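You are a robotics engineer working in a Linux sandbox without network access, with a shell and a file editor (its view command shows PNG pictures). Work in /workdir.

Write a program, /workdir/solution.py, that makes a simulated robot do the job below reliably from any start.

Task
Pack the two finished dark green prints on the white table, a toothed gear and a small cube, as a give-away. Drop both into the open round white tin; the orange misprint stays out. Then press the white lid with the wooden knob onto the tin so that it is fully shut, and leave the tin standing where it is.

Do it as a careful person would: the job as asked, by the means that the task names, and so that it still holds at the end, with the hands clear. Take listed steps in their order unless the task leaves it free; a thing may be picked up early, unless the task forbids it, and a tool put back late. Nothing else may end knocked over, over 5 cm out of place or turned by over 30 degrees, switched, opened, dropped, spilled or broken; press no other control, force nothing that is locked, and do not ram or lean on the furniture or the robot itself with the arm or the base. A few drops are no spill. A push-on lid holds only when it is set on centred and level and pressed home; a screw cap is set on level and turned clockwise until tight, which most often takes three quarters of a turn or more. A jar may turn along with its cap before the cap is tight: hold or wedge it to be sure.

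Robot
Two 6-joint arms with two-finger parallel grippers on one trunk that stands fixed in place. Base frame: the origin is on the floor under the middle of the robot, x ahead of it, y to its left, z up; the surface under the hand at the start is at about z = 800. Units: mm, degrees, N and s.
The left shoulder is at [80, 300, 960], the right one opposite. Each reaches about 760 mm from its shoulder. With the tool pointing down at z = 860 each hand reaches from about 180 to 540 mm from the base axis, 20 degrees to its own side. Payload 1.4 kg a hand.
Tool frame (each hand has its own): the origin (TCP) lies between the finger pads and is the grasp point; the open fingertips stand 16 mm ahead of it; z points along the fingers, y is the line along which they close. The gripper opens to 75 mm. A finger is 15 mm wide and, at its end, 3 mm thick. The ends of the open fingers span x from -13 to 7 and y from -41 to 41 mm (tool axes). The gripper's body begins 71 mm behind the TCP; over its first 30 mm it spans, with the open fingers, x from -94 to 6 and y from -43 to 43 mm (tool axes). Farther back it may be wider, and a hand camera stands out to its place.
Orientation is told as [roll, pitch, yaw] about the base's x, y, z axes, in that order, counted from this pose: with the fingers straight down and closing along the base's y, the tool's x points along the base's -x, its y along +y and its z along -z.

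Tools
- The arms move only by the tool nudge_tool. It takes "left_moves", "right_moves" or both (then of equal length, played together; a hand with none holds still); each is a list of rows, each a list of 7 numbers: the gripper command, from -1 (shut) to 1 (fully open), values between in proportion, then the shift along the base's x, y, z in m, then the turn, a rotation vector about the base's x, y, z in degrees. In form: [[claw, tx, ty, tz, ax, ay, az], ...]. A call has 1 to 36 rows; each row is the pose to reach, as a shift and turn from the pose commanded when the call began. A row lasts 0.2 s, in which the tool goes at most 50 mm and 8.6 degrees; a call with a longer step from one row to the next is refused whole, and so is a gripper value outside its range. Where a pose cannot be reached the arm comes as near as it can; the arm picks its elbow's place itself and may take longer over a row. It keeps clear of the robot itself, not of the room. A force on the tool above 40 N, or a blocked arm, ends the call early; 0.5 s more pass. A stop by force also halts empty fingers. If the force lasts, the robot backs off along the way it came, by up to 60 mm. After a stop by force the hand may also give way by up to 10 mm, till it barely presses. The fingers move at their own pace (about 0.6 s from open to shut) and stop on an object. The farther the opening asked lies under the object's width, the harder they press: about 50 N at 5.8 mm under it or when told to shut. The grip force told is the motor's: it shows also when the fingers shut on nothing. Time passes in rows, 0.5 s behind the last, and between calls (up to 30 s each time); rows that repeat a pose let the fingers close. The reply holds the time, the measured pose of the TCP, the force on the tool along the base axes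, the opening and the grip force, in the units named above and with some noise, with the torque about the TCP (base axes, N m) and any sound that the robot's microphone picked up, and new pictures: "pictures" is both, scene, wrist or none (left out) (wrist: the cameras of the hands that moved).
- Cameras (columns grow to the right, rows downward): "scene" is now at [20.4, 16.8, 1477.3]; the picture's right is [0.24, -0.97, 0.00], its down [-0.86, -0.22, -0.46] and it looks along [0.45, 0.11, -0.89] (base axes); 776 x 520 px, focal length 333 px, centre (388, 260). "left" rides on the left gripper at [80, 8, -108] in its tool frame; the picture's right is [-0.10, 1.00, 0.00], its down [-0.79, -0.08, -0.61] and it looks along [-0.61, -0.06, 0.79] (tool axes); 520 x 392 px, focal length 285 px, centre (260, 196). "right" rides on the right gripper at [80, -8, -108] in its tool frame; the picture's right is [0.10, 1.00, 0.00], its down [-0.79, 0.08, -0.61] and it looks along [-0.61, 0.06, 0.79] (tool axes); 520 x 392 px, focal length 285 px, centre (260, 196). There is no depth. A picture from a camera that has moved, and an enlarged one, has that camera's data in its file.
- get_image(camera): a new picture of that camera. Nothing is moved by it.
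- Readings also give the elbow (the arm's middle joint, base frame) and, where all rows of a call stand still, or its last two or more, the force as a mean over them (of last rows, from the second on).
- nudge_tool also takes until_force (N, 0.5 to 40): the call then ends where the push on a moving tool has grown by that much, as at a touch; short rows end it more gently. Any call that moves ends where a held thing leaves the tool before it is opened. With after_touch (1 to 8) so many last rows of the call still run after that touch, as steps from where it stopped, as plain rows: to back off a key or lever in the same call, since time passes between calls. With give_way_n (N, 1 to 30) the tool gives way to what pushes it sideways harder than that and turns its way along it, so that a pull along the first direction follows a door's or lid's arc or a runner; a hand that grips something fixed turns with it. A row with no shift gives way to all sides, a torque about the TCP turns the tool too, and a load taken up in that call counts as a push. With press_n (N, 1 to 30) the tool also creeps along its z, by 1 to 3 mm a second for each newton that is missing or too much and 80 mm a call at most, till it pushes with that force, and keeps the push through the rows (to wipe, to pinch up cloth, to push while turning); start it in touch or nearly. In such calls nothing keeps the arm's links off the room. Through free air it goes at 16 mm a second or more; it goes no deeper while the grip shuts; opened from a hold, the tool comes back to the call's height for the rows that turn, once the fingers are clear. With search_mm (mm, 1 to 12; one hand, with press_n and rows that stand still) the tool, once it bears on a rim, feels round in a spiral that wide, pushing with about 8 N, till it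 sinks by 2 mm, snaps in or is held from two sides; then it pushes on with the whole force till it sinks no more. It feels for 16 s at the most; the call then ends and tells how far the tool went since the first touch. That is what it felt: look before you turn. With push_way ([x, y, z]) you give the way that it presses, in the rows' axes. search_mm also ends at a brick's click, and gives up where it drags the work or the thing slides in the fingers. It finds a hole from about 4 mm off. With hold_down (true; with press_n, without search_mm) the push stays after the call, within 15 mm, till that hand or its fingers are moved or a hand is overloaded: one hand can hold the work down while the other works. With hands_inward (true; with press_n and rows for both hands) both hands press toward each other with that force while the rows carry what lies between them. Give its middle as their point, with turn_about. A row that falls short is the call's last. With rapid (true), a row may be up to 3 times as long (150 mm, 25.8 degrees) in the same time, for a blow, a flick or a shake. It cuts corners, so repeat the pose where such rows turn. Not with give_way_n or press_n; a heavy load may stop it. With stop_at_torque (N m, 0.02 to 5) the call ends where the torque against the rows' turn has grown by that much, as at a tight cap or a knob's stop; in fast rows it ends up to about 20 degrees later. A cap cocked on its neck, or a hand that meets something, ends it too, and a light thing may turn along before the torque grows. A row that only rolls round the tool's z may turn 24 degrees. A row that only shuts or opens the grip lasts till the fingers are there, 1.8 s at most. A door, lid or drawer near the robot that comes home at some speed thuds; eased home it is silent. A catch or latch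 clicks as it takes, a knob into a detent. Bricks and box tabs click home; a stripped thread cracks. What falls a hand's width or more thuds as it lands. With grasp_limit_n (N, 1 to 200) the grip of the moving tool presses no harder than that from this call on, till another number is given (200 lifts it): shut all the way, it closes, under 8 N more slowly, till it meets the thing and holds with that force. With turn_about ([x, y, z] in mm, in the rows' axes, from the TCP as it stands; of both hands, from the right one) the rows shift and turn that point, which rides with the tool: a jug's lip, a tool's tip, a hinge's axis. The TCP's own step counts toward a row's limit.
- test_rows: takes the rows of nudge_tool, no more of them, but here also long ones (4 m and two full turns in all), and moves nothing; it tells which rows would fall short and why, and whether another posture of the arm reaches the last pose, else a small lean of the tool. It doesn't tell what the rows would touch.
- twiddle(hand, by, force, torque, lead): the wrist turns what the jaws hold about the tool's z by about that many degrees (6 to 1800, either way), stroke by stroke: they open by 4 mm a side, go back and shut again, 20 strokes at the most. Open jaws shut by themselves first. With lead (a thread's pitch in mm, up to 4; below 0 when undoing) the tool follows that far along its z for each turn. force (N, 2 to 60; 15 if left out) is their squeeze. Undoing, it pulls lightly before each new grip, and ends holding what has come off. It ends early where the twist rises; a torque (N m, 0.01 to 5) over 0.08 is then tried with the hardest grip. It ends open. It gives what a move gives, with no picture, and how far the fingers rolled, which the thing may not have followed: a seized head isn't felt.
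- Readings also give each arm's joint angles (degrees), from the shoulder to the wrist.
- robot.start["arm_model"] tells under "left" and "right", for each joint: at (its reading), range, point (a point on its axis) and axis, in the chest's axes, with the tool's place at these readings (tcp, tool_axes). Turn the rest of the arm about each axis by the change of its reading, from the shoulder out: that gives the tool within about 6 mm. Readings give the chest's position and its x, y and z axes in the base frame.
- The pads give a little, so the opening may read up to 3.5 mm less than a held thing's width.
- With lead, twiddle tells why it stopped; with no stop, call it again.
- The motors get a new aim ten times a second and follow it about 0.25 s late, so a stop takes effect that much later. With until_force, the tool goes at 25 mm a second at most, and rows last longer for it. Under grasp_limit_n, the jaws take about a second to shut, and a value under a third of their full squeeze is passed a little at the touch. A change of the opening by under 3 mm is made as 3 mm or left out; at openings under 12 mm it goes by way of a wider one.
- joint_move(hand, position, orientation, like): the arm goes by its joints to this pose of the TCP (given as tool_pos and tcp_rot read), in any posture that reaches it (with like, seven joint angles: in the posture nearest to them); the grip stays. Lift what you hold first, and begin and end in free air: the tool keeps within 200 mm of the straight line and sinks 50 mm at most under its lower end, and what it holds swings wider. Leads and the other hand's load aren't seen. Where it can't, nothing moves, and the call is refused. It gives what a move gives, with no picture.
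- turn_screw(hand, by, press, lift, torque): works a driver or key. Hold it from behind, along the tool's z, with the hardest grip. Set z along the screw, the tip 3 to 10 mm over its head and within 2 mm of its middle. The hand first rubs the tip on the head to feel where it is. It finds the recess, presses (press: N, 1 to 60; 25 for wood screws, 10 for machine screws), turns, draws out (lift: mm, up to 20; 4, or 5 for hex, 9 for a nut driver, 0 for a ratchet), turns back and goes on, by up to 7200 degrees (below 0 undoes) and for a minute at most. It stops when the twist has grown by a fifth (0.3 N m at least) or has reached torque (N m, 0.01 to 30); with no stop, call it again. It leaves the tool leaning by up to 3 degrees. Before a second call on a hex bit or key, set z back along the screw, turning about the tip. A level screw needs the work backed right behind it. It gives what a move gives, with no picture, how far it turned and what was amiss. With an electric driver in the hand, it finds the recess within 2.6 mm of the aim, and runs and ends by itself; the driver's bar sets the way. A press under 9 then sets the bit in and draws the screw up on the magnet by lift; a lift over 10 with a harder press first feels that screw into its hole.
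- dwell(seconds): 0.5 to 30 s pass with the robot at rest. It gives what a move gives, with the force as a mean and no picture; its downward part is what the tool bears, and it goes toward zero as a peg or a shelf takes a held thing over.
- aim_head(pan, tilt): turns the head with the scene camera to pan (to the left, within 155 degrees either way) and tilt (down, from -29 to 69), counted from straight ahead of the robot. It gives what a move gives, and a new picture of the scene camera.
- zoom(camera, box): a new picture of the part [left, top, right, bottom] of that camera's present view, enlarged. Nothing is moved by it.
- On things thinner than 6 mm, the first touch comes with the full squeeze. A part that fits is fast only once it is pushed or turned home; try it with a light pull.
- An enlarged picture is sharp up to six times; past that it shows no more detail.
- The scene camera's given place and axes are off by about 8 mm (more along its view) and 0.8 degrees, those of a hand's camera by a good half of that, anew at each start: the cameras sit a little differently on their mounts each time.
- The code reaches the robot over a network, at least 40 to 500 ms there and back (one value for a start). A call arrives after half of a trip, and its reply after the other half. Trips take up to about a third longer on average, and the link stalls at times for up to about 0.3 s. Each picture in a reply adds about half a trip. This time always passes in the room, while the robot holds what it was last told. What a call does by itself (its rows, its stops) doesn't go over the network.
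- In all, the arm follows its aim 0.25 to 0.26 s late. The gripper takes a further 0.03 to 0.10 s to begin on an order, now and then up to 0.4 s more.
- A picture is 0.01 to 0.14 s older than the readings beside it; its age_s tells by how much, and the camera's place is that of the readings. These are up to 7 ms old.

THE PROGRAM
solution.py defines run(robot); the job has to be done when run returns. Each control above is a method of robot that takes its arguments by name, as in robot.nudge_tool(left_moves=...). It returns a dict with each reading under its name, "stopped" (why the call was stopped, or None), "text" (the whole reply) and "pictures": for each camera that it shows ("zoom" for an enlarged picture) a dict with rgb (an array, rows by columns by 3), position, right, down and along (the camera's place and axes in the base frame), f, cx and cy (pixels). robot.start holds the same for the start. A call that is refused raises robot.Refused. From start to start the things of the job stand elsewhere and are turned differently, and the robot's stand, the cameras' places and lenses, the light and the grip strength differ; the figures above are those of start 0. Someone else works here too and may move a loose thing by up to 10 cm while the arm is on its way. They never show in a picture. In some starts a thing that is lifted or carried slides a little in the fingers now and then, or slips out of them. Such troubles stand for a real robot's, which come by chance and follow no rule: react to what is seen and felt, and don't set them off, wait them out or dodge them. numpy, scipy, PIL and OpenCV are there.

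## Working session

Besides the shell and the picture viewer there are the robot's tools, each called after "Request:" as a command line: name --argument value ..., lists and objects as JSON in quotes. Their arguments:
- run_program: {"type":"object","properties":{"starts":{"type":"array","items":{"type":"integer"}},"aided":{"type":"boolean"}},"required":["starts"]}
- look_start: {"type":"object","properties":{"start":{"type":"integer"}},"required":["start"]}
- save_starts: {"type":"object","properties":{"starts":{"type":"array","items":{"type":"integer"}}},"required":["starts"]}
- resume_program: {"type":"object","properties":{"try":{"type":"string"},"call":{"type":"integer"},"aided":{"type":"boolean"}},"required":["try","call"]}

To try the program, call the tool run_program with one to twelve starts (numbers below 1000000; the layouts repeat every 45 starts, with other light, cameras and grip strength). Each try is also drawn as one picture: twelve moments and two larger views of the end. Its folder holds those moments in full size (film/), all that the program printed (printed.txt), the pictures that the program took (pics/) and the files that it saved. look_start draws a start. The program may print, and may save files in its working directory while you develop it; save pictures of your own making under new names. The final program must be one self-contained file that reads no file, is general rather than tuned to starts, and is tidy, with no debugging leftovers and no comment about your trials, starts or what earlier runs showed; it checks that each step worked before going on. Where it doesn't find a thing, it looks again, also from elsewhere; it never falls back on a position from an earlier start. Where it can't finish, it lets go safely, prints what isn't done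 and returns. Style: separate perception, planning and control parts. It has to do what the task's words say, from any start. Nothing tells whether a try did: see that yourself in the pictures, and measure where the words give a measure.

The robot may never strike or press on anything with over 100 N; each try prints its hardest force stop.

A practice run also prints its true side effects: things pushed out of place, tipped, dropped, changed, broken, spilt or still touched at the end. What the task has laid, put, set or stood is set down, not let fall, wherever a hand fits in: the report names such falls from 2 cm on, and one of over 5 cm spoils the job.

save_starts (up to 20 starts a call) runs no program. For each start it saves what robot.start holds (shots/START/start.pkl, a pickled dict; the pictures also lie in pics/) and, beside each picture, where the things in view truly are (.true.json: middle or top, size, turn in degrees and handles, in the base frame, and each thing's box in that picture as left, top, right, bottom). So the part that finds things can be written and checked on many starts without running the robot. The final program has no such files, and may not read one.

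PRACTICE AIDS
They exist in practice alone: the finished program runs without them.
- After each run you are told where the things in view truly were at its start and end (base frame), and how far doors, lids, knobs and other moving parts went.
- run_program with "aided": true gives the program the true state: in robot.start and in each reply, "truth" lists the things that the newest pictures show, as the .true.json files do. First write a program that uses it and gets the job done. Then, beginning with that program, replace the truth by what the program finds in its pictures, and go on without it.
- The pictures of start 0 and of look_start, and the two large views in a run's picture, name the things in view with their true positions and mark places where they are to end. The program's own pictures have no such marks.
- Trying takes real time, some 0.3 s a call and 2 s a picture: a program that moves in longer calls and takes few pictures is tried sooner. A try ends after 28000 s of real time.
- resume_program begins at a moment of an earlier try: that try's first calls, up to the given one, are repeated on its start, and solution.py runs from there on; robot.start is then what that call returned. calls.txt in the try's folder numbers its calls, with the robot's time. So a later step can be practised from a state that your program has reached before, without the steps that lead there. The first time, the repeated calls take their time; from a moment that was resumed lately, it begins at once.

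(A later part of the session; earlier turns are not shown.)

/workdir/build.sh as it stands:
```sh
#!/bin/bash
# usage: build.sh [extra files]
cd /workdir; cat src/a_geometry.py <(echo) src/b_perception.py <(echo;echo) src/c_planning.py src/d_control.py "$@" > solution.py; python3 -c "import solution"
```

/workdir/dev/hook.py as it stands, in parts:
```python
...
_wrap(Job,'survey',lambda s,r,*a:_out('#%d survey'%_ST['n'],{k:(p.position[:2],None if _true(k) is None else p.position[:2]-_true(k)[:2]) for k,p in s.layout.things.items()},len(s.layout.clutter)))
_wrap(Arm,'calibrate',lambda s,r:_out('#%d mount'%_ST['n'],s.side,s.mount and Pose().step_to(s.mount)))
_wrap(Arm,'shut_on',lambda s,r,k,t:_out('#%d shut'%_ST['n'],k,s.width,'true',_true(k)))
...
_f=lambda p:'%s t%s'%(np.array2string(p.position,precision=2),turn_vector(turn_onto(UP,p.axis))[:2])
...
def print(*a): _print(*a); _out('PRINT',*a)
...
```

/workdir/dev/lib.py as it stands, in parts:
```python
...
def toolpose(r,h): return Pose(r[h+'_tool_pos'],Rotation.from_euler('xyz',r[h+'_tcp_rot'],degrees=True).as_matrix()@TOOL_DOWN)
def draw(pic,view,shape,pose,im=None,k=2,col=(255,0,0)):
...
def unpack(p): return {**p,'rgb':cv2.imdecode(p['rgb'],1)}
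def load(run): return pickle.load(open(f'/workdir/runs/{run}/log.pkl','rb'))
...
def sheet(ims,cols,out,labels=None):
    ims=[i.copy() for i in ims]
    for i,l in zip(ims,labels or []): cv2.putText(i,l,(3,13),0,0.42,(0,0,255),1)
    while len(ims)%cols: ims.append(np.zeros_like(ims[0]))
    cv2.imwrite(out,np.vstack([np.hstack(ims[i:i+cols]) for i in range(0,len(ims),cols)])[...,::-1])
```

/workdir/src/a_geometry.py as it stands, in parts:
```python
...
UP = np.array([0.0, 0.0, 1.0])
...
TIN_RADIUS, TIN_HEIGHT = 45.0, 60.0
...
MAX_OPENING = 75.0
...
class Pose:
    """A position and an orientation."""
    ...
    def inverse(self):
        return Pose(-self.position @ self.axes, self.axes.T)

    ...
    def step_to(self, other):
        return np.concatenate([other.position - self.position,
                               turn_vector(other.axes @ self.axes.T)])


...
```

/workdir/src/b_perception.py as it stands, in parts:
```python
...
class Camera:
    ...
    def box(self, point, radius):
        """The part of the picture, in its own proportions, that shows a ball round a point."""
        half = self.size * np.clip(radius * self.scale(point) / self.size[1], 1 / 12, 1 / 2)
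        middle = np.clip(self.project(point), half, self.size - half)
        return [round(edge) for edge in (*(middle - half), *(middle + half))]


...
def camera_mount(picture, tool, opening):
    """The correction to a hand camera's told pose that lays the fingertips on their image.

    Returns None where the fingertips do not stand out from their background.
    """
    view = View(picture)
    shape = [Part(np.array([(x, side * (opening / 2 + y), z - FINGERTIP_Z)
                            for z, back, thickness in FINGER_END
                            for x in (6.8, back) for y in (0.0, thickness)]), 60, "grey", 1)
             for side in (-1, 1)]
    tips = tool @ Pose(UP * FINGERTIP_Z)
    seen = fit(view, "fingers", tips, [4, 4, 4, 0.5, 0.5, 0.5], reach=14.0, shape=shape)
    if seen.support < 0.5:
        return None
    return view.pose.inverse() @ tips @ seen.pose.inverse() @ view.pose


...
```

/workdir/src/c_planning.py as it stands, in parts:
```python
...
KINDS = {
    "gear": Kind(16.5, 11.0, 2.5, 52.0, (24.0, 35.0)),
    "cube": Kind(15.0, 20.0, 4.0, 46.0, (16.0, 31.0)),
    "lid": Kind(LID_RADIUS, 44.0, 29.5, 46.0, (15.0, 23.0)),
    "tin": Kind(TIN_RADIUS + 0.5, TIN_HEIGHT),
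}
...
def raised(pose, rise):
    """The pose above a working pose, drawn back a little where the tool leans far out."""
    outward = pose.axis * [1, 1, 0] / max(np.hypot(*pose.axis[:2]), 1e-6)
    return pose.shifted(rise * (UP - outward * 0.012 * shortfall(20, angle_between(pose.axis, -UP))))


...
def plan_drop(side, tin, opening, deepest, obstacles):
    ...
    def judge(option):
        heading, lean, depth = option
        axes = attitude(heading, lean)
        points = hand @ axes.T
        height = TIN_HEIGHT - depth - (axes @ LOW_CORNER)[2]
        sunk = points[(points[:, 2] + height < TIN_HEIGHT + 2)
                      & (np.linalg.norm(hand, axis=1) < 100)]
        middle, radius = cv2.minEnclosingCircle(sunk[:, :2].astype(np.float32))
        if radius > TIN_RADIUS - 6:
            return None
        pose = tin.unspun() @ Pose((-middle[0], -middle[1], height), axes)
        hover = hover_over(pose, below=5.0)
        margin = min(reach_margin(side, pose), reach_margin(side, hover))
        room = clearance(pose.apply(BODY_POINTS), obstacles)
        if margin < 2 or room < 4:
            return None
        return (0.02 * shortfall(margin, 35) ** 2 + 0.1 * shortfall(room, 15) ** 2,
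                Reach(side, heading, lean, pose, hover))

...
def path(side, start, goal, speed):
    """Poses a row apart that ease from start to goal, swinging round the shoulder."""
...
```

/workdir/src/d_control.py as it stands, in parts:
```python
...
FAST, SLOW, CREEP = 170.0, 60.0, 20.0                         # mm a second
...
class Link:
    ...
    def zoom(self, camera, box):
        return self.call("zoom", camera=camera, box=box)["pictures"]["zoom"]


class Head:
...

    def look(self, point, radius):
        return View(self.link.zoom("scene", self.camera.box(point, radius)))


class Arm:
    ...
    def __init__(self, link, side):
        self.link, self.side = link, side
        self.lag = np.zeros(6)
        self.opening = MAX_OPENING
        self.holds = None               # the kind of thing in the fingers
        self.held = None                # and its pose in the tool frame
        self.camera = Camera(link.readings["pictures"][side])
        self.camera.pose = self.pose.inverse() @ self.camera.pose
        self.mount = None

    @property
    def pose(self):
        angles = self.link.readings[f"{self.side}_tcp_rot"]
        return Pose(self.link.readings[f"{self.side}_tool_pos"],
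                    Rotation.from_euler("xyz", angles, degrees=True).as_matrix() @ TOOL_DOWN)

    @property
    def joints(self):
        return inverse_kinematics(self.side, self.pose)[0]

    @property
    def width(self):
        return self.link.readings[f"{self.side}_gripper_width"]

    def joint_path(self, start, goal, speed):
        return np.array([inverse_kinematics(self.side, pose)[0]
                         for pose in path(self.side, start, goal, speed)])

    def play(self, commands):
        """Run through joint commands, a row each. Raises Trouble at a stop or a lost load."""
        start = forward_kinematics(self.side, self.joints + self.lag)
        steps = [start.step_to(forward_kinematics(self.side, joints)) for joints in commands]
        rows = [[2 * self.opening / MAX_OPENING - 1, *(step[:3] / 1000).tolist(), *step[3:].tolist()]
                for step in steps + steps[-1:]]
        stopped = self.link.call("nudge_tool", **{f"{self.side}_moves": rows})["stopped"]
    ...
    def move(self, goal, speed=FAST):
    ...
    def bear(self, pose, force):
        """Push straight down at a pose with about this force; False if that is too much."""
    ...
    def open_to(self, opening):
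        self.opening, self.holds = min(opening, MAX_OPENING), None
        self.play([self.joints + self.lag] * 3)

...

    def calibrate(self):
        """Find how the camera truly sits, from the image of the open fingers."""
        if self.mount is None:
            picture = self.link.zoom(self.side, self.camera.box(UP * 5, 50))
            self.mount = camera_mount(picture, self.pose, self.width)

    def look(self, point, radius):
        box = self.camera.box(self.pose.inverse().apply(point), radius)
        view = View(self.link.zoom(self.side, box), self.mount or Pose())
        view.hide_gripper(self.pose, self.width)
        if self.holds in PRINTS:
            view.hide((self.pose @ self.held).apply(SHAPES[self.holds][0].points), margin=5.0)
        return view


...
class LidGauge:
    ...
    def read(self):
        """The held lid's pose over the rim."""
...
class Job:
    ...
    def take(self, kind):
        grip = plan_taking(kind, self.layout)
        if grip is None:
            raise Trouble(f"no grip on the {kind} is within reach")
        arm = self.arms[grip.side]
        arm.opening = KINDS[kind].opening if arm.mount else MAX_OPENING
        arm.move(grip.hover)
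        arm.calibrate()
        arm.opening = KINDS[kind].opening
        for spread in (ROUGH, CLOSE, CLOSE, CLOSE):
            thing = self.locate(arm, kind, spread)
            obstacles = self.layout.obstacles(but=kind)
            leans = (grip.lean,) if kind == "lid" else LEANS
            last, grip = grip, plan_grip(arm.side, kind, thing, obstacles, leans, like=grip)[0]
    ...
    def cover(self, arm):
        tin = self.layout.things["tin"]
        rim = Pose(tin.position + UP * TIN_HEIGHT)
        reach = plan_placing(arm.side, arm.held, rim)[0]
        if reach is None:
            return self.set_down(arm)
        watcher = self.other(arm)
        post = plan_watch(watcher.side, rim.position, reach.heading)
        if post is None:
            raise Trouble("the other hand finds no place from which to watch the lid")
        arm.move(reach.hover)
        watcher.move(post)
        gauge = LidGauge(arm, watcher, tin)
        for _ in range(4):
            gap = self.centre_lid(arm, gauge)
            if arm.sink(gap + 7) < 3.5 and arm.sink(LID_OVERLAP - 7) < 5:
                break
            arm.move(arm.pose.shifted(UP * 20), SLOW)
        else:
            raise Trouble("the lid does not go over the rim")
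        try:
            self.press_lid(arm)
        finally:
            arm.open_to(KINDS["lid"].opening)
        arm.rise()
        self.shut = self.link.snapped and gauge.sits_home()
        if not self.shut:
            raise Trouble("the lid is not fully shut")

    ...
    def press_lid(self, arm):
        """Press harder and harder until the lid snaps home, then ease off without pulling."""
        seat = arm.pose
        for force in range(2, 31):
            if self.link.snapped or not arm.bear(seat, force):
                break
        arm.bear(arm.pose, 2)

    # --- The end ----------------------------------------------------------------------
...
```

Request:
run_program --starts '[101,102,104,105,107,108,109,110,111,112,113,115]' --aided true

```text
start 101: the program ran to its end; ended at 160 s after 89 calls; force stops 0; side effects: none; picture: runs/013_start101/film.png
truly, at the start (base frame, mm): printed gear middle [308.0, 224.0, 805.0], turned -124.0 degrees; gift tin middle [387.0, 59.0, 830.0], turned -143.0 degrees; test block middle [680.0, 236.0, 810.0], turned -128.0 degrees; misprinted test block middle [499.0, 304.0, 807.0], turned 90.0 degrees; lid middle [440.0, -160.0, 822.0], turned 90.0 degrees
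truly, at the end (base frame, mm): printed gear middle [392.0, 52.0, 809.0], turned -148.0 degrees; gift tin middle [387.0, 57.0, 830.0], turned -144.0 degrees; test block middle [390.0, 57.0, 825.0], turned -126.0 degrees; misprinted test block middle [499.0, 304.0, 807.0], turned 90.0 degrees; lid middle [387.0, 57.0, 868.0], turned 117.0 degrees
Both prints are packed and the tin is shut.

start 102: the program ran to its end; ended at 160 s after 90 calls; force stops 0; side effects: none; picture: runs/013_start102/film.png
truly, at the start (base frame, mm): printed gear middle [493.0, 228.0, 805.0], turned 121.0 degrees; gift tin middle [438.0, 44.0, 830.0], turned 92.0 degrees; test block middle [595.0, 85.0, 810.0], turned -146.0 degrees; lid middle [540.0, -160.0, 822.0], turned 90.0 degrees; misprinted test block middle [599.0, 340.0, 807.0], turned 90.0 degrees
truly, at the end (base frame, mm): printed gear middle [440.0, 40.0, 809.0], turned 98.0 degrees; gift tin middle [437.0, 42.0, 830.0], turned 93.0 degrees; misprinted test block middle [599.0, 340.0, 807.0], turned 90.0 degrees; lid middle [437.0, 42.0, 868.0], turned 116.0 degrees
Both prints are packed and the tin is shut.

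start 104: the program ran to its end; ended at 168 s after 90 calls; force stops 0; side effects: none; picture: runs/013_start104/film.png
truly, at the start (base frame, mm): printed gear middle [494.0, 85.0, 805.0], turned -47.0 degrees; gift tin middle [627.0, -58.0, 830.0], turned -102.0 degrees; test block middle [601.0, 165.0, 810.0], turned 29.0 degrees; lid middle [490.0, -160.0, 822.0], turned 90.0 degrees; misprinted test block middle [595.0, 262.0, 807.0], turned 90.0 degrees
truly, at the end (base frame, mm): printed gear middle [640.0, -48.0, 809.0], turned -68.0 degrees; gift tin middle [627.0, -63.0, 830.0], turned -102.0 degrees; misprinted test block middle [595.0, 262.0, 807.0], turned 90.0 degrees
Both prints are packed and the tin is shut.

start 105: the program ran to its end; ended at 217 s after 114 calls; force stops 0; side effects: none; picture: runs/013_start105/film.png
truly, at the start (base frame, mm): printed gear middle [396.0, 197.0, 805.0], turned -71.0 degrees; gift tin middle [483.0, 97.0, 830.0], turned -121.0 degrees; test block middle [509.0, 246.0, 810.0], turned 84.0 degrees; misprinted test block middle [499.0, 326.0, 807.0], turned 90.0 degrees; lid middle [440.0, -160.0, 822.0], turned 90.0 degrees
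truly, at the end (base frame, mm): printed gear middle [486.0, 98.0, 809.0], turned -80.0 degrees; gift tin middle [485.0, 102.0, 830.0], turned -120.0 degrees; test block middle [481.0, 103.0, 825.0], turned 55.0 degrees; misprinted test block middle [499.0, 326.0, 807.0], turned 90.0 degrees; lid middle [485.0, 102.0, 868.0], turned 111.0 degrees
Trying again: the gear is not in the fingers.
Both prints are packed and the tin is shut.

start 107: the program ran to its end; ended at 149 s after 81 calls; force stops 0; side effects: none; picture: runs/013_start107/film.png
truly, at the start (base frame, mm): printed gear middle [572.0, 264.0, 805.0], turned -84.0 degrees; gift tin middle [402.0, 96.0, 830.0], turned 96.0 degrees; test block middle [484.0, 195.0, 810.0], turned 48.0 degrees; misprinted test block middle [499.0, 345.0, 807.0], turned 90.0 degrees; lid middle [440.0, -160.0, 822.0], turned 90.0 degrees
truly, at the end (base frame, mm): printed gear middle [406.0, 92.0, 809.0], turned -111.0 degrees; gift tin middle [403.0, 95.0, 830.0], turned 96.0 degrees; test block middle [404.0, 98.0, 825.0], turned 59.0 degrees; misprinted test block middle [499.0, 345.0, 807.0], turned 90.0 degrees; lid middle [403.0, 95.0, 868.0], turned 118.0 degrees
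Both prints are packed and the tin is shut.

start 108: the program ran to its end; ended at 171 s after 82 calls; force stops 0; side effects: none; picture: runs/013_start108/film.png
truly, at the start (base frame, mm): printed gear middle [393.0, 243.0, 805.0], turned 142.0 degrees; gift tin middle [388.0, -19.0, 830.0], turned 97.0 degrees; test block middle [303.0, 92.0, 810.0], turned -129.0 degrees; misprinted test block middle [321.0, 262.0, 807.0], turned 90.0 degrees; lid middle [440.0, -160.0, 822.0], turned 90.0 degrees
truly, at the end (base frame, mm): printed gear middle [391.0, -25.0, 809.0], turned 107.0 degrees; gift tin middle [389.0, -21.0, 830.0], turned 97.0 degrees; misprinted test block middle [321.0, 262.0, 807.0], turned 90.0 degrees; lid middle [389.0, -21.0, 868.0], turned 110.0 degrees
Both prints are packed and the tin is shut.

start 109: the program ran to its end; ended at 167 s after 86 calls; force stops 0; side effects: none; picture: runs/013_start109/film.png
truly, at the start (base frame, mm): printed gear middle [571.0, 208.0, 805.0], turned 16.0 degrees; gift tin middle [404.0, -8.0, 830.0], turned -99.0 degrees; test block middle [571.0, 74.0, 810.0], turned -167.0 degrees; misprinted test block middle [499.0, 324.0, 807.0], turned 90.0 degrees; lid middle [440.0, -160.0, 822.0], turned 90.0 degrees
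truly, at the end (base frame, mm): printed gear middle [403.0, -15.0, 809.0], turned -15.0 degrees; gift tin middle [402.0, -10.0, 830.0], turned -99.0 degrees; test block middle [397.0, -8.0, 825.0], turned 143.0 degrees; misprinted test block middle [499.0, 324.0, 807.0], turned 90.0 degrees; lid middle [402.0, -10.0, 868.0], turned 108.0 degrees
Both prints are packed and the tin is shut.

start 110: the program ran to its end; ended at 171 s after 95 calls; force stops 0; side effects: none; picture: runs/013_start110/film.png
truly, at the start (base frame, mm): printed gear middle [522.0, 209.0, 805.0], turned -33.0 degrees; gift tin middle [473.0, -17.0, 830.0], turned 140.0 degrees; test block middle [472.0, 158.0, 810.0], turned 82.0 degrees; misprinted test block middle [466.0, 262.0, 807.0], turned 90.0 degrees; lid middle [540.0, -160.0, 822.0], turned 90.0 degrees
truly, at the end (base frame, mm): printed gear middle [480.0, -26.0, 809.0], turned -59.0 degrees; gift tin middle [472.0, -20.0, 830.0], turned 141.0 degrees; test block middle [476.0, -27.0, 825.0], turned 47.0 degrees; misprinted test block middle [466.0, 262.0, 807.0], turned 90.0 degrees; lid middle [472.0, -20.0, 868.0], turned 107.0 degrees
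Both prints are packed and the tin is shut.

start 111: the program ran to its end; ended at 156 s after 86 calls; force stops 0; side effects: none; picture: runs/013_start111/film.png
truly, at the start (base frame, mm): printed gear middle [639.0, 277.0, 805.0], turned -70.0 degrees; gift tin middle [364.0, 76.0, 830.0], turned -50.0 degrees; test block middle [643.0, 165.0, 810.0], turned 25.0 degrees; misprinted test block middle [549.0, 325.0, 807.0], turned 90.0 degrees; lid middle [490.0, -160.0, 822.0], turned 90.0 degrees
truly, at the end (base frame, mm): printed gear middle [374.0, 69.0, 809.0], turned -109.0 degrees; gift tin middle [369.0, 72.0, 830.0], turned -50.0 degrees; misprinted test block middle [549.0, 325.0, 807.0], turned 90.0 degrees; lid middle [369.0, 72.0, 868.0], turned 125.0 degrees
Both prints are packed and the tin is shut.

start 112: the program ran to its end; ended at 207 s after 93 calls; force stops 0; side effects: none; picture: runs/013_start112/film.png
truly, at the start (base frame, mm): printed gear middle [495.0, 227.0, 805.0], turned -11.0 degrees; gift tin middle [356.0, -132.0, 830.0], turned 102.0 degrees; test block middle [503.0, 28.0, 810.0], turned 96.0 degrees; misprinted test block middle [427.0, 262.0, 807.0], turned 90.0 degrees; lid middle [490.0, -160.0, 822.0], turned 90.0 degrees
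truly, at the end (base frame, mm): printed gear middle [363.0, -141.0, 809.0], turned -56.0 degrees; gift tin middle [356.0, -133.0, 830.0], turned 102.0 degrees; misprinted test block middle [427.0, 262.0, 807.0], turned 90.0 degrees; lid middle [356.0, -133.0, 868.0], turned 103.0 degrees
Both prints are packed and the tin is shut.

start 113: the program ran to its end; ended at 193 s after 106 calls; force stops 0; side effects: none; picture: runs/013_start113/film.png
truly, at the start (base frame, mm): printed gear middle [323.0, 273.0, 805.0], turned 143.0 degrees; gift tin middle [538.0, 27.0, 830.0], turned -24.0 degrees; test block middle [352.0, 150.0, 810.0], turned -118.0 degrees; misprinted test block middle [450.0, 262.0, 807.0], turned 90.0 degrees; lid middle [440.0, -160.0, 822.0], turned 90.0 degrees
truly, at the end (base frame, mm): printed gear middle [554.0, 14.0, 809.0], turned 114.0 degrees; gift tin middle [538.0, 25.0, 830.0], turned -24.0 degrees; test block middle [545.0, 20.0, 825.0], turned -120.0 degrees; misprinted test block middle [450.0, 262.0, 807.0], turned 90.0 degrees
Both prints are packed and the tin is shut.

start 115: the program ran to its end; ended at 153 s after 82 calls; force stops 0; side effects: none; picture: runs/013_start115/film.png
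truly, at the start (base frame, mm): printed gear middle [536.0, 168.0, 805.0], turned 90.0 degrees; gift tin middle [452.0, 30.0, 830.0], turned 149.0 degrees; test block middle [621.0, 174.0, 810.0], turned 150.0 degrees; misprinted test block middle [549.0, 304.0, 807.0], turned 90.0 degrees; lid middle [490.0, -160.0, 822.0], turned 90.0 degrees
truly, at the end (base frame, mm): gift tin middle [453.0, 27.0, 830.0], turned 149.0 degrees; misprinted test block middle [549.0, 304.0, 807.0], turned 90.0 degrees; lid middle [453.0, 27.0, 868.0], turned 113.0 degrees
Both prints are packed and the tin is shut.
```

```bash
cd /workdir; grep -H -E "MOVED|pop|HOME False" runs/013*/out.txt | cut -c1-200; grep -B14 -A22 "PRINT Try" runs/013_start105/out.txt | cut -c1-200
```

```text
runs/013_start101/out.txt:  MOVED printed gear [391.0, 54.0, 815.0] [392.0, 53.0, 809.0] tilt 0
runs/013_start102/out.txt:  MOVED printed gear [441.0, 40.0, 815.0] [440.0, 39.0, 809.0] tilt 0
runs/013_start102/out.txt:  MOVED test block [438.0, 42.0, 831.0] [435.0, 45.0, 825.0] tilt 0
runs/013_start104/out.txt:  MOVED printed gear [648.0, -49.0, 821.0] [641.0, -53.0, 809.0] tilt 0
runs/013_start104/out.txt:  MOVED printed gear [640.0, -53.0, 809.0] [639.0, -47.0, 809.0] tilt 0
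runs/013_start104/out.txt:  MOVED test block [647.0, -75.0, 839.0] [644.0, -75.0, 819.0] tilt 30
runs/013_start105/out.txt:  MOVED test block [480.0, 92.0, 831.0] [478.0, 96.0, 825.0] tilt 0
runs/013_start105/out.txt:  MOVED printed gear [482.0, 92.0, 810.0] [486.0, 98.0, 809.0] tilt 0
runs/013_start105/out.txt:  MOVED gift tin [480.0, 95.0, 830.0] [485.0, 102.0, 830.0] tilt 0
runs/013_start105/out.txt:  MOVED test block [478.0, 97.0, 825.0] [482.0, 103.0, 825.0] tilt 0
runs/013_start105/out.txt:  MOVED lid [481.0, 96.0, 868.0] [485.0, 102.0, 868.0] tilt 0
runs/013_start107/out.txt:  MOVED test block [402.0, 94.0, 833.0] [404.0, 98.0, 825.0] tilt 0
runs/013_start108/out.txt:  MOVED printed gear [390.0, -24.0, 817.0] [390.0, -24.0, 809.0] tilt 0
runs/013_start108/out.txt:  MOVED test block [388.0, -24.0, 832.0] [392.0, -22.0, 825.0] tilt 0
runs/013_start109/out.txt:  MOVED printed gear [406.0, -11.0, 818.0] [403.0, -15.0, 809.0] tilt 0
runs/013_start109/out.txt:  MOVED test block [400.0, -10.0, 830.0] [396.0, -7.0, 825.0] tilt 0
runs/013_start110/out.txt:  MOVED test block [475.0, -24.0, 835.0] [475.0, -26.0, 825.0] tilt 0
runs/013_start111/out.txt:  MOVED test block [364.0, 75.0, 831.0] [358.0, 76.0, 825.0] tilt 0
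runs/013_start112/out.txt:  MOVED printed gear [362.0, -140.0, 816.0] [363.0, -140.0, 809.0] tilt 0
runs/013_start112/out.txt:  MOVED test block [359.0, -131.0, 833.0] [351.0, -133.0, 825.0] tilt 0
runs/013_start113/out.txt:  MOVED printed gear [553.0, 16.0, 818.0] [554.0, 15.0, 809.0] tilt 0
runs/013_start115/out.txt:  MOVED printed gear [457.0, 26.0, 816.0] [457.0, 24.0, 809.0] tilt 0
runs/013_start115/out.txt:  MOVED test block [452.0, 29.0, 830.0] [446.0, 31.0, 825.0] tilt 0
  #3 rise right d 35 at [ 395.7 -297.   917.6] miss [ 1.  -0.5  2.1  0.  -0.4  0. ] F [0.4, 0.4, -1.8] w 75.1
  #4 park right d 148 at [ 320.1 -419.1  950.8] miss [-0.1 -0.9 -0.8  0.2  0.3 -0.1] F [3.9, -1.3, 1.3] w 75.1
#8 survey {'cube': (array([508.3, 248.1]), array([-0.7,  2.1])), 'tin': (array([481.3, 101.3]), array([-1.7,  4.3])), 'gear': (array([396.2, 200.6]), array([0.2, 3.6])), 'lid': (array([ 434.1, -152. ]
PLAN gear ('left', -16, 20) true [396. 197. 800.]
  #9 take left d 235 at [391.7 203.1 901.1] miss [ 1.3 -1.6  0.8  0.1 -0.3 -0.5] F [-3.5, 1.1, -0.9] w 75.1
#10 mount left None
#11 sight gear sup 0.69 vis 1.00 pos [399.6 190.2 811.8] step [  3.4 -10.3  11.8  -3.1  -3.2  -1.6] tilt [-3.2 -3.1] err [ 3.6 -6.8 11.8]
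  #12 take left d 10 at [390.4 192.4 900.8] miss [1.7 1.1 1.2 0.2 0.1 0.2] F [1.3, 0.5, 0.4] w 52.2
  #13 settle left d 53 at [393.3 193.6 846.9] miss [ 1.2 -1.   1.1 -0.1 -0.3 -0. ] F [-0.3, -0.7, 1.4] w 52.2
#14 sight gear sup 0.74 vis 1.00 pos [395.1 194.6 812.2] step [-4.5  4.4  0.4 -0.1  0.4  5. ] tilt [-2.9 -3. ] err [-0.9 -2.4 12.2]
  #15 settle left d 5 at [392.  196.7 847.9] miss [-1.9  0.2  0.5 -0.   0.1 -0.1] F [2.8, -1.4, -0.9] w 52.2
#16 sight gear sup 0.76 vis 1.00 pos [395.6 194.9 813.1] step [ 0.5  0.3  0.9 -0.   0.2  0.8] tilt [-3.  -2.8] err [-0.4 -2.1 13.1]
  #17 settle left d 15 at [390.2 197.5 830.4] miss [ 1.1 -0.6  2.4  0.  -0.3  0.2] F [0.2, -0.2, 2.2] w 52.2
  #18 settle left d 3 at [390.1 197.  831.4] miss [ 1.2 -0.1  1.4 -0.2 -0.2  0.1] F [1.5, 0.3, -1.0] w 52.2
PRINT Trying again: the gear is not in the fingers.
  #20 rise left d 63 at [391.6 196.9 901.2] miss [-0.9  0.4 -1.6  0.1  0.2 -0. ] F [-0.5, -0.1, -2.1] w 0.0
  #21 park left d 239 at [320.6 418.1 951.2] miss [-0.6  1.9 -1.2 -0.2  0.1  0.2] F [0.5, -0.7, -0.9] w 0.0
#24 survey {'cube': (array([508.3, 248.1]), array([-0.7,  2.1])), 'tin': (array([481.4, 101.3]), array([-1.6,  4.3])), 'gear': (array([400.1, 200.5]), array([0.1, 3.5])), 'lid': (array([ 433.9, -152.1
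PLAN gear ('left', -16, 20) true [400. 197. 800.]
  #25 take left d 235 at [396.1 202.8 902. ] miss [ 0.7 -1.3 -0.1  0.2 -0.3 -0.4] F [-3.0, 1.9, -0.1] w 75.1
#26 mount left [-2.9 -4.   4.5 -0.   0.   0.4]
#27 sight gear sup 0.71 vis 1.00 pos [404.7 187.8 806. ] step [  4.6 -12.7   6.   -2.4  -3.5   1.7] tilt [-2.3 -3.5] err [ 4.7 -9.2  6. ]
  #28 take left d 12 at [396.1 189.8 901.4] miss [ 0.6  1.   0.6 -0.1  0.1  0.3] F [1.2, -0.6, 0.2] w 52.2
  #29 settle left d 59 at [399.8 190.  841.7] miss [-0.3 -0.2  0.5  0.  -0.   0. ] F [1.2, -0.9, 2.1] w 52.2
#30 sight gear sup 0.76 vis 1.00 pos [399.8 190.7 806.1] step [-4.9  2.9  0.  -0.6  0.5  4.4] tilt [-2.6 -3.2] err [-0.2 -6.3  6.1]
  #31 settle left d 6 at [394.2 192.9 840.9] miss [ 0.5 -0.   1.3 -0.1 -0.1  0. ] F [3.0, -2.7, -1.2] w 52.2
#32 sight gear sup 0.75 vis 1.00 pos [400.1 191.6 807.2] step [ 0.4  0.9  1.1  0.3 -0.2 -2.8] tilt [-2.5 -3.2] err [ 0.1 -5.4  7.2]
  #33 settle left d 14 at [395.3 193.2 827.1] miss [ 0.4  0.2 -0.2 -0.1 -0.3  0.2] F [1.0, -0.7, 2.2] w 52.2
#34 shut gear 31.4 true [400. 196. 800.]
  #35 take left d 75 at [391.9 194.3 900.3] miss [ 0.6  0.3  1.7 -0.   0.   0.2] F [-0.4, -1.1, -2.1] w 31.4
  #36 drop left d 135 at [481.7  92.7 905.9] miss [-1.3  0.1 -1.5  0.1  0.3 -0. ] F [-6.4, 4.4, -0.8] w 31.4
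#37 sight tin sup 0.74 vis 0.78 pos [487.  83. 803.] step [ 5.6 -9.4 -4.2 -2.4 -3.1 -1.4] tilt [-2.4 -3. ] err [  4. -14.   3.]
  #38 drop left d 7 at [482.   87.7 902.2] miss [-0.5 -1.4  2.3 -0.4 -0.4  0.2] F [11.1, -4.6, 0.2] w 31.4
#39 sight tin sup 0.74 vis 0.73 pos [486.3  82.8 805. ] step [-0.7 -0.1  2.  -0.3  0.2  1.3] tilt [-2.7 -2.9] err [  3.3 -14.2   5. ]
  #40 settle left d 5 at [477.5  90.  904.1] miss [ 0.2 -0.6  0.3 -0.  -0.   0. ] F [5.0, -2.9, 0.4] w 31.4
  #41 settle left d 68 at [479.   87.6 836.5] miss [ 1.4  0.3 -0.7  0.1  0.1 -0. ] F [-1.8, 0.2, 1.2] w 31.4
  #43 drop left d 68 at [479.   90.  904.3] miss [-1.3 -0.6  0.1 -0.1  0.1  0.2] F [1.5, -0.2, -1.1] w 40.3
```

```bash
cd /workdir && cat > dev/tinmoves.py <<'EOF'
exec(open('/workdir/dev/lib.py').read())
for d in sorted(glob.glob('runs/'+sys.argv[1])):
    if not os.path.exists(d+'/log.pkl'): continue
    last={}; n=0; o=[]
    for e in load(os.path.basename(d)):
        if e['type']!='call': continue
        n+=1
        for name in('gift tin','misprinted test block'):
            t=e['truth'].get(name)
            if t:
                c=np.array(t['centre'])
                if name in last and np.linalg.norm(c-last[name])>1.9: o.append(f"#{n} {name[:4]} {(c-last[name]).astype(int)} {'/'.join(x for x in e['stack'][1:5] if x not in('g','_m','_sk','_run','step','run'))}")
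                last[name]=c
    print(d[5:],' | '.join(o))
EOF
python3 dev/tinmoves.py '01[23]*'
```

```text
012_start0 #25 gift [-2 -1  0] open_to/drop
012_start13 
012_start14 #24 gift [2 1 0] move/settle/drop | #50 gift [-2 -1  0] open_to/drop | #91 gift [2 0 0] sink/cover
012_start16 
012_start2 
012_start24 
012_start3 
012_start30 #26 gift [-2 -1  0] open_to/drop
012_start33 
012_start43 
012_start5 
012_start8 
013_start101 
013_start102 #25 gift [-2 -1  0] open_to/drop
013_start104 #85 gift [ 1 -2  0] open_to/cover
013_start105 #42 gift [-2 -2  0] open_to/drop | #109 gift [5 7 0] open_to/cover
013_start107 
013_start108 #77 gift [ 1 -2  0] open_to/cover
013_start109 #24 gift [-3 -1  0] open_to/drop
013_start110 #26 gift [-2 -1  0] open_to/drop
013_start111 #81 gift [ 5 -3  0] open_to/cover
013_start112 
013_start113 
013_start115 
```

```bash
cd /workdir && cat > dev/t_mount.py <<'EOF'
exec(open('/workdir/dev/lib.py').read())
ims=[];L=[]
for d in sorted(glob.glob('runs/'+sys.argv[1])):
    if not os.path.exists(d+'/log.pkl'): continue
    for e in load(os.path.basename(d)):
        if e['type']=='call' and 'calibrate' in e['stack']:
            side=e['args']['camera']; pic=unpack(e['reply']['pictures']['zoom']); tool=toolpose(e['reply'],side); w=e['reply'][side+'_gripper_width']
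            S=[]; _f=fit
            def fit(view,kind,prior,spread,start=None,reach=5.,shape=None):
                s=_f(view,kind,prior,spread,start,reach,shape); S.append((s,view,shape)); return s
            m=camera_mount(pic,tool,w); fit=_f; s,v,shape=max(S,key=lambda x:x[0].support)
            print(d[5:],side,w,'%.2f'%s.support,m and Pose().step_to(m))
            if s.support<0.7: ims.append(cv2.resize(draw(pic,v,shape,s.pose),(520,392))); L.append(d[5:]+' %.2f'%s.support)
if ims: sheet(ims[:6],3,'/tmp/s.png',L)
EOF
python3 dev/t_mount.py '01[123]*'
```

```text
011_start0 left 75.0 0.70 [-3.69 -0.89  2.12 -0.05  0.04  0.02]
011_start0 right 75.0 0.62 [-2.9   3.52 -0.23 -0.3   0.17  0.39]
011_start2 left 75.0 0.59 [ -2.06   3.53 -10.47   0.12   0.03   0.3 ]
011_start2 right 75.0 0.65 [ 4.23 -0.67  2.24 -0.06  0.08  0.08]
011_start32 left 75.0 0.66 [ 0.69  0.    3.52 -0.04 -0.13  0.48]
011_start32 right 75.0 0.64 [-1.69 -3.7  -7.35 -0.1  -0.04 -0.08]
011_start6 left 75.0 0.68 [ 4.06 -1.87  1.9   0.02  0.21 -0.15]
011_start6 right 75.0 0.67 [-4.2   3.03 -3.7  -0.16 -0.1   0.02]
012_start0 left 75.0 0.70 [-3.72 -0.91  2.25 -0.04  0.01 -0.01]
012_start0 right 75.0 0.61 [-2.93  3.59 -0.19 -0.31  0.16  0.4 ]
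012_start13 left 74.9 0.69 [ 3.51 -0.94 -7.88 -0.02 -0.04 -0.17]
012_start13 right 74.9 0.65 [-0.51 -3.1  -3.88 -0.02  0.13  0.17]
012_start14 right 75.1 0.67 [-2.25 -2.6   1.48 -0.06 -0.07 -0.61]
012_start14 left 75.1 0.66 [ 1.25 -2.14  6.77 -0.21  0.03 -0.33]
012_start16 left 75.0 0.70 [-3.51  0.69 -3.25 -0.16  0.13  0.09]
012_start16 right 75.0 0.62 [ 3.39  2.06  4.33 -0.2  -0.2  -0.19]
012_start2 left 75.0 0.59 [ -1.85   3.32 -10.48   0.08   0.     0.26]
012_start2 right 75.0 0.65 [ 3.95 -0.5   1.92  0.    0.23  0.03]
012_start24 left 75.1 0.66 [-3.19  0.33  1.8  -0.02  0.06 -0.46]
012_start24 right 75.1 0.59 [ 2.32  0.45  0.07  0.12 -0.08 -0.05]
012_start3 right 75.0 0.65 [ 0.17  2.31 -9.22 -0.16 -0.05  0.21]
012_start30 left 74.9 0.64 [ 4.37 -5.04 -6.62 -0.23  0.11  0.23]
012_start30 right 74.9 0.64 [-3.14 -1.02 -1.68 -0.21  0.08  0.15]
012_start33 left 74.9 0.66 [ 0.73  2.45 -2.89  0.03  0.05 -0.17]
012_start43 left 75.1 0.63 [ 0.77 -0.73  1.1  -0.18 -0.09 -0.37]
012_start5 left 75.0 0.67 [-0.63 -1.75  2.58  0.04  0.01 -0.14]
012_start5 right 75.0 0.64 [ 1.78  6.18  2.42 -0.33 -0.21  0.2 ]
012_start8 left 75.0 0.65 [ 2.99  2.54 -6.23 -0.11 -0.15 -0.22]
012_start8 right 75.0 0.59 [ 2.6   2.82 -0.89 -0.07  0.09 -0.1 ]
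013_start101 left 75.1 0.68 [-0.45 -4.58  1.92 -0.08 -0.14 -0.2 ]
013_start101 right 75.1 0.65 [-2.83  0.82  5.29 -0.13 -0.06  0.36]
013_start102 left 75.0 0.64 [ 4.69  5.94  5.74 -0.35  0.29 -0.28]
013_start102 right 75.0 0.66 [ 4.87  1.08 -3.36 -0.07  0.22 -0.56]
013_start104 right 75.1 0.68 [-1.56 -2.9  -2.71 -0.23 -0.17 -0.08]
013_start104 left 75.1 0.66 [ 3.96 -1.97 -3.52  0.01 -0.01  0.3 ]
013_start105 left 75.1 0.50 None
013_start105 left 75.1 0.53 [-2.86 -3.97  4.52 -0.05  0.01  0.43]
013_start107 left 75.1 0.70 [-1.62 -3.94 -0.15 -0.15  0.12 -0.16]
013_start107 right 75.1 0.68 [ 0.9   3.96 -6.48 -0.15  0.14 -0.19]
013_start108 left 75.0 0.70 [ 2.05  2.65 -5.38 -0.02  0.13  0.32]
013_start108 right 75.0 0.68 [ 2.86  4.33 -0.69 -0.27 -0.25 -0.07]
013_start109 left 74.9 0.68 [-2.    4.51  6.82  0.05  0.03  0.13]
013_start109 right 74.9 0.70 [ 3.29 -2.06 -6.35 -0.35  0.26  0.29]
013_start110 left 75.0 0.65 [-1.58  4.53  4.57 -0.01  0.02  0.15]
013_start110 right 75.0 0.68 [  4.08  -0.71 -10.5   -0.01  -0.04  -0.12]
013_start111 left 75.0 0.64 [ 2.68 -1.91  9.02 -0.1   0.38 -0.35]
013_start111 right 75.0 0.64 [ 3.3   4.11  3.39 -0.18  0.06 -0.07]
013_start112 left 75.0 0.65 [-0.34 -3.85  9.45 -0.15  0.13  0.23]
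013_start112 right 75.0 0.61 [ 0.7  -5.73  1.61 -0.07  0.19  0.02]
013_start113 left 74.9 0.64 [ 0.2  -4.65 -6.38 -0.12 -0.12 -0.06]
013_start115 left 75.0 0.68 [ 3.79 -0.94  0.64 -0.29 -0.3  -0.26]
013_start115 right 75.0 0.66 [-1.01 -0.86 -0.67 -0.17  0.15  0.26]
```

View /tmp/s.png

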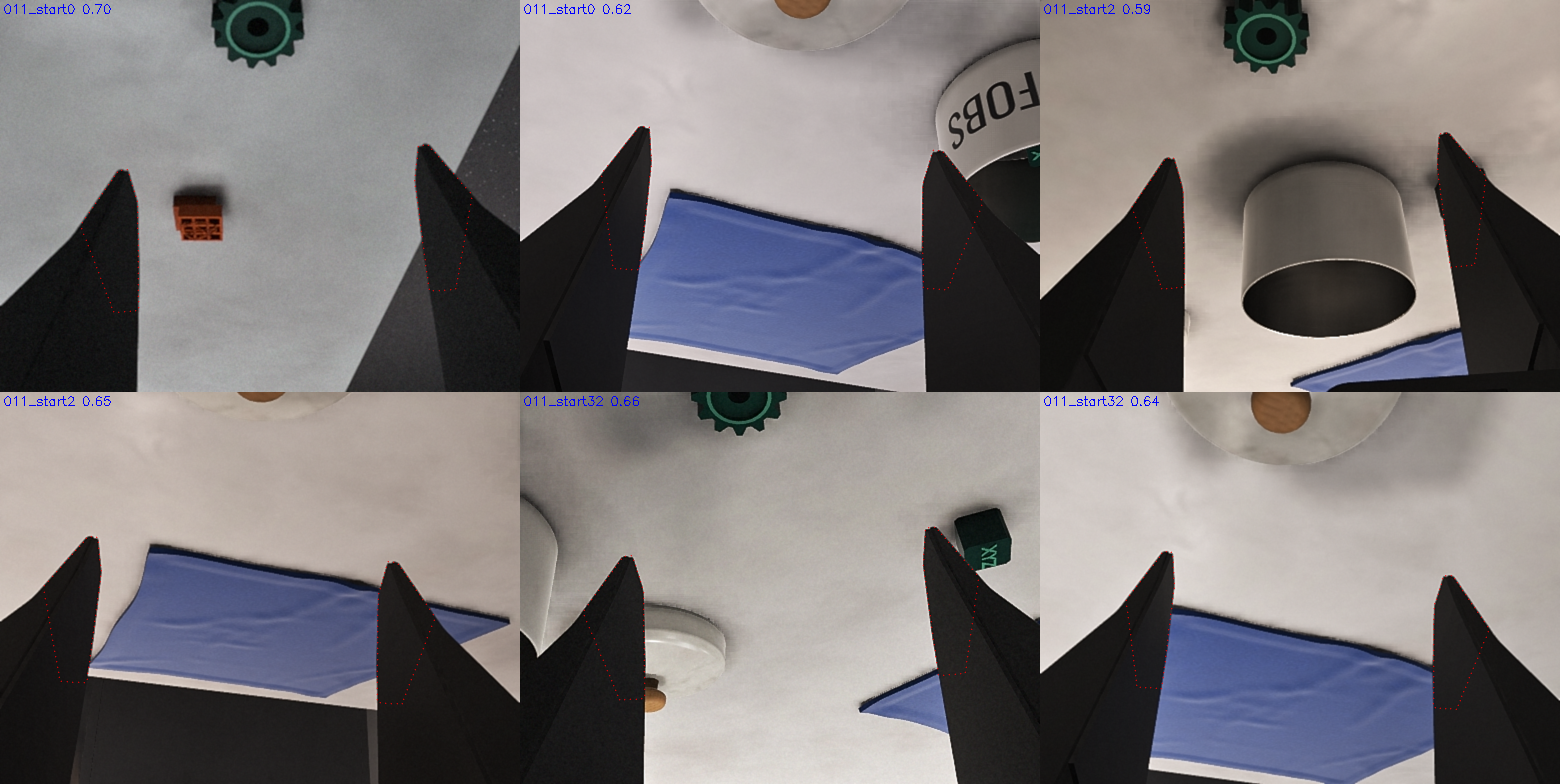

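```bash
cd /workdir && python3 - <<'EOF'
p='src/b_perception.py'; s=open(p).read()
s=s.replace('''    Returns None where the fingertips do not stand out from their background.
''','''    Also returns the support of that fit, which is 0.7 before a clear background.
''').replace('''    if seen.support < 0.5:
        return None
    return view.pose.inverse() @ tips @ seen.pose.inverse() @ view.pose
''','''    return view.pose.inverse() @ tips @ seen.pose.inverse() @ view.pose, seen.support
''')
open(p,'w').write(s)
p='src/c_planning.py'; s=open(p).read()
s=s.replace("radius > TIN_RADIUS - 6","radius > TIN_RADIUS - 7.5")
open(p,'w').write(s)
p='src/d_control.py'; s=open(p).read()
s=s.replace("        self.mount = None\n","        self.mount, self.mount_support = Pose(), 0.4\n")
a=s.index("    def calibrate(self):"); b=s.index("    def look(self, point, radius):\n        box")
s=s[:a]+'''    @property
    def calibrated(self):
        return self.mount_support > 0.57

    def calibrate(self):
        """Find how the camera truly sits, from the image of the open fingers."""
        for attempt in range(3):
            if self.calibrated:
                break
            if attempt:
                self.move(raised(self.pose, 20), SLOW)      # for another background
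            picture = self.link.zoom(self.side, self.camera.box(UP * 5, 50))
            mount, support = camera_mount(picture, self.pose, self.width)
            if support > self.mount_support:
                self.mount, self.mount_support = mount, support

'''+s[b:]
s=s.replace("self.mount or Pose())","self.mount)").replace("if arm.mount else MAX_OPENING","if arm.calibrated else MAX_OPENING")
s=s.replace("        arm.bear(arm.pose, 2)\n","        arm.bear(arm.pose, 0.7)\n")
s=s.replace('''        finally:
            arm.open_to(KINDS["lid"].opening)''','''        finally:
            arm.open_to(arm.width + 11)''')
open(p,'w').write(s)
p='dev/hook.py'; s=open(p).read()
s=s.replace("s.side,s.mount and Pose().step_to(s.mount)","s.side,Pose().step_to(s.mount),round(s.mount_support,2)")
open(p,'w').write(s)
EOF
./build.sh dev/hook.py
```

```text
(no output)
```

Request:
run_program --starts '[1016,1017,1018,1019,1021,1024,1025,1026,1027,1028,1029,1030]'

```text
start 1016: the program ran to its end; ended at 172 s after 96 calls; force stops 0; side effects: gift tin was pushed out of place; picture: runs/014_start1016/film.png
truly, at the start (base frame, mm): printed gear middle [457.0, 112.0, 805.0], turned -170.0 degrees; gift tin middle [472.0, -61.0, 830.0], turned -16.0 degrees; test block middle [485.0, 35.0, 810.0], turned -122.0 degrees; misprinted test block middle [484.0, 212.0, 807.0], turned 90.0 degrees; lid middle [590.0, -210.0, 822.0], turned 90.0 degrees
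truly, at the end (base frame, mm): printed gear middle [444.0, -17.0, 809.0], turned 161.0 degrees; gift tin middle [438.0, -14.0, 830.0], turned -35.0 degrees; misprinted test block middle [484.0, 212.0, 807.0], turned 90.0 degrees; lid middle [438.0, -14.0, 868.0], turned 109.0 degrees
Both prints are packed and the tin is shut.

start 1017: the program ran to its end; ended at 173 s after 80 calls; force stops 0; side effects: none; picture: runs/014_start1017/film.png
truly, at the start (base frame, mm): printed gear middle [568.0, 211.0, 805.0], turned -71.0 degrees; gift tin middle [430.0, 106.0, 830.0], turned 32.0 degrees; test block middle [639.0, 125.0, 810.0], turned 26.0 degrees; lid middle [440.0, -260.0, 822.0], turned 90.0 degrees; misprinted test block middle [499.0, 266.0, 807.0], turned 90.0 degrees
truly, at the end (base frame, mm): printed gear middle [435.0, 102.0, 809.0], turned -87.0 degrees; gift tin middle [430.0, 106.0, 830.0], turned 32.0 degrees; misprinted test block middle [499.0, 266.0, 807.0], turned 90.0 degrees; lid middle [430.0, 106.0, 868.0], turned 132.0 degrees
Both prints are packed and the tin is shut.

start 1018: the program ran to its end; ended at 166 s after 85 calls; force stops 0; side effects: none; picture: runs/014_start1018/film.png
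truly, at the start (base frame, mm): printed gear middle [406.0, 274.0, 805.0], turned 61.0 degrees; gift tin middle [528.0, 59.0, 830.0], turned -166.0 degrees; test block middle [595.0, 182.0, 810.0], turned -111.0 degrees; misprinted test block middle [499.0, 365.0, 807.0], turned 90.0 degrees; lid middle [440.0, -160.0, 822.0], turned 90.0 degrees
truly, at the end (base frame, mm): printed gear middle [531.0, 54.0, 809.0], turned 49.0 degrees; gift tin middle [527.0, 58.0, 830.0], turned -166.0 degrees; misprinted test block middle [499.0, 365.0, 807.0], turned 90.0 degrees; lid middle [527.0, 58.0, 868.0], turned 115.0 degrees
Both prints are packed and the tin is shut.

start 1019: the program ran to its end; ended at 156 s after 87 calls; force stops 0; side effects: none; picture: runs/014_start1019/film.png
truly, at the start (base frame, mm): printed gear middle [453.0, 39.0, 805.0], turned -97.0 degrees; gift tin middle [447.0, -152.0, 830.0], turned -124.0 degrees; test block middle [513.0, 55.0, 810.0], turned 153.0 degrees; misprinted test block middle [485.0, 212.0, 807.0], turned 90.0 degrees; lid middle [590.0, -210.0, 822.0], turned 90.0 degrees
truly, at the end (base frame, mm): gift tin middle [447.0, -153.0, 830.0], turned -124.0 degrees; test block middle [429.0, -162.0, 815.0], turned 132.0 degrees; lid middle [447.0, -153.0, 868.0], turned 103.0 degrees; misprinted test block middle [485.0, 212.0, 807.0], turned 90.0 degrees
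Both prints are packed and the tin is shut.

start 1021: the program ran to its end; ended at 262 s after 127 calls; force stops 0; side effects: none; picture: runs/014_start1021/film.png
truly, at the start (base frame, mm): printed gear middle [431.0, 141.0, 805.0], turned 8.0 degrees; gift tin middle [364.0, -136.0, 830.0], turned 11.0 degrees; test block middle [610.0, 149.0, 810.0], turned 67.0 degrees; misprinted test block middle [435.0, 212.0, 807.0], turned 90.0 degrees; lid middle [490.0, -210.0, 822.0], turned 90.0 degrees
truly, at the end (base frame, mm): printed gear middle [369.0, -143.0, 809.0], turned -22.0 degrees; gift tin middle [363.0, -137.0, 830.0], turned 11.0 degrees; misprinted test block middle [435.0, 212.0, 807.0], turned 90.0 degrees; lid middle [363.0, -137.0, 868.0], turned 110.0 degrees
Both prints are packed and the tin is shut.

start 1024: the program ran to its end; ended at 170 s after 81 calls; force stops 0; side effects: none; picture: runs/014_start1024/film.png
truly, at the start (base frame, mm): printed gear middle [444.0, 58.0, 805.0], turned -76.0 degrees; gift tin middle [314.0, -192.0, 830.0], turned 12.0 degrees; test block middle [497.0, 29.0, 810.0], turned -25.0 degrees; misprinted test block middle [361.0, 212.0, 807.0], turned 90.0 degrees; lid middle [440.0, -210.0, 822.0], turned 90.0 degrees
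truly, at the end (base frame, mm): gift tin middle [314.0, -193.0, 830.0], turned 12.0 degrees; misprinted test block middle [361.0, 212.0, 807.0], turned 90.0 degrees; lid middle [314.0, -193.0, 868.0], turned 98.0 degrees
Both prints are packed and the tin is shut.

start 1025: the program ran to its end; ended at 168 s after 86 calls; force stops 0; side effects: none; picture: runs/014_start1025/film.png
truly, at the start (base frame, mm): printed gear middle [382.0, 62.0, 805.0], turned 18.0 degrees; gift tin middle [423.0, -51.0, 830.0], turned 0.0 degrees; test block middle [464.0, 165.0, 810.0], turned -27.0 degrees; misprinted test block middle [485.0, 262.0, 807.0], turned 90.0 degrees; lid middle [540.0, -160.0, 822.0], turned 90.0 degrees
truly, at the end (base frame, mm): gift tin middle [423.0, -52.0, 830.0], turned 0.0 degrees; test block middle [434.0, -57.0, 825.0], turned -43.0 degrees; misprinted test block middle [485.0, 262.0, 807.0], turned 90.0 degrees; lid middle [423.0, -52.0, 868.0], turned 110.0 degrees
Both prints are packed and the tin is shut.

start 1026: the program ran to its end; ended at 157 s after 85 calls; force stops 0; side effects: none; picture: runs/014_start1026/film.png
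truly, at the start (base frame, mm): printed gear middle [375.0, 183.0, 805.0], turned -86.0 degrees; gift tin middle [457.0, 60.0, 830.0], turned -62.0 degrees; test block middle [627.0, 124.0, 810.0], turned 111.0 degrees; lid middle [440.0, -260.0, 822.0], turned 90.0 degrees; misprinted test block middle [499.0, 291.0, 807.0], turned 90.0 degrees
truly, at the end (base frame, mm): printed gear middle [468.0, 51.0, 809.0], turned -110.0 degrees; gift tin middle [457.0, 59.0, 830.0], turned -62.0 degrees; misprinted test block middle [499.0, 291.0, 807.0], turned 90.0 degrees; lid middle [457.0, 59.0, 868.0], turned 125.0 degrees
Both prints are packed and the tin is shut.

start 1027: the program ran to its end; ended at 169 s after 85 calls; force stops 0; side effects: none; picture: runs/014_start1027/film.png
truly, at the start (base frame, mm): printed gear middle [481.0, 357.0, 805.0], turned 109.0 degrees; gift tin middle [453.0, 33.0, 830.0], turned -84.0 degrees; test block middle [632.0, 302.0, 810.0], turned -17.0 degrees; lid middle [490.0, -160.0, 822.0], turned 90.0 degrees; misprinted test block middle [549.0, 333.0, 807.0], turned 90.0 degrees
truly, at the end (base frame, mm): gift tin middle [453.0, 32.0, 830.0], turned -84.0 degrees; test block middle [451.0, 32.0, 825.0], turned -35.0 degrees; misprinted test block middle [549.0, 333.0, 807.0], turned 90.0 degrees; lid middle [453.0, 32.0, 868.0], turned 112.0 degrees
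Both prints are packed and the tin is shut.

start 1028: the program ran to its end; ended at 166 s after 86 calls; force stops 0; side effects: none; picture: runs/014_start1028/film.png
truly, at the start (base frame, mm): printed gear middle [358.0, 178.0, 805.0], turned -58.0 degrees; gift tin middle [485.0, 4.0, 830.0], turned 83.0 degrees; test block middle [514.0, 137.0, 810.0], turned -37.0 degrees; misprinted test block middle [432.0, 262.0, 807.0], turned 90.0 degrees; lid middle [440.0, -160.0, 822.0], turned 90.0 degrees
truly, at the end (base frame, mm): printed gear middle [497.0, -1.0, 809.0], turned -71.0 degrees; gift tin middle [485.0, 3.0, 830.0], turned 83.0 degrees; test block middle [493.0, 0.0, 825.0], turned -34.0 degrees; misprinted test block middle [432.0, 262.0, 807.0], turned 90.0 degrees
Both prints are packed and the tin is shut.

start 1029: the program ran to its end; ended at 186 s after 97 calls; force stops 0; side effects: none; picture: runs/014_start1029/film.png
truly, at the start (base frame, mm): printed gear middle [360.0, 101.0, 805.0], turned -40.0 degrees; gift tin middle [411.0, -54.0, 830.0], turned -85.0 degrees; test block middle [457.0, 70.0, 810.0], turned -125.0 degrees; misprinted test block middle [386.0, 212.0, 807.0], turned 90.0 degrees; lid middle [490.0, -210.0, 822.0], turned 90.0 degrees
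truly, at the end (base frame, mm): gift tin middle [411.0, -55.0, 830.0], turned -85.0 degrees; test block middle [416.0, -61.0, 825.0], turned -154.0 degrees; misprinted test block middle [386.0, 212.0, 807.0], turned 90.0 degrees; lid middle [411.0, -55.0, 868.0], turned 115.0 degrees
Both prints are packed and the tin is shut.

start 1030: the program ran to its end; ended at 153 s after 84 calls; force stops 0; side effects: none; picture: runs/014_start1030/film.png
truly, at the start (base frame, mm): printed gear middle [401.0, 235.0, 805.0], turned 121.0 degrees; gift tin middle [468.0, 76.0, 830.0], turned -89.0 degrees; test block middle [633.0, 281.0, 810.0], turned -180.0 degrees; lid middle [440.0, -160.0, 822.0], turned 90.0 degrees; misprinted test block middle [547.0, 262.0, 807.0], turned 90.0 degrees
truly, at the end (base frame, mm): printed gear middle [474.0, 72.0, 809.0], turned 102.0 degrees; gift tin middle [470.0, 76.0, 830.0], turned -89.0 degrees; test block middle [468.0, 80.0, 825.0], turned 151.0 degrees; misprinted test block middle [547.0, 262.0, 807.0], turned 90.0 degrees; lid middle [470.0, 76.0, 868.0], turned 113.0 degrees
Both prints are packed and the tin is shut.
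```

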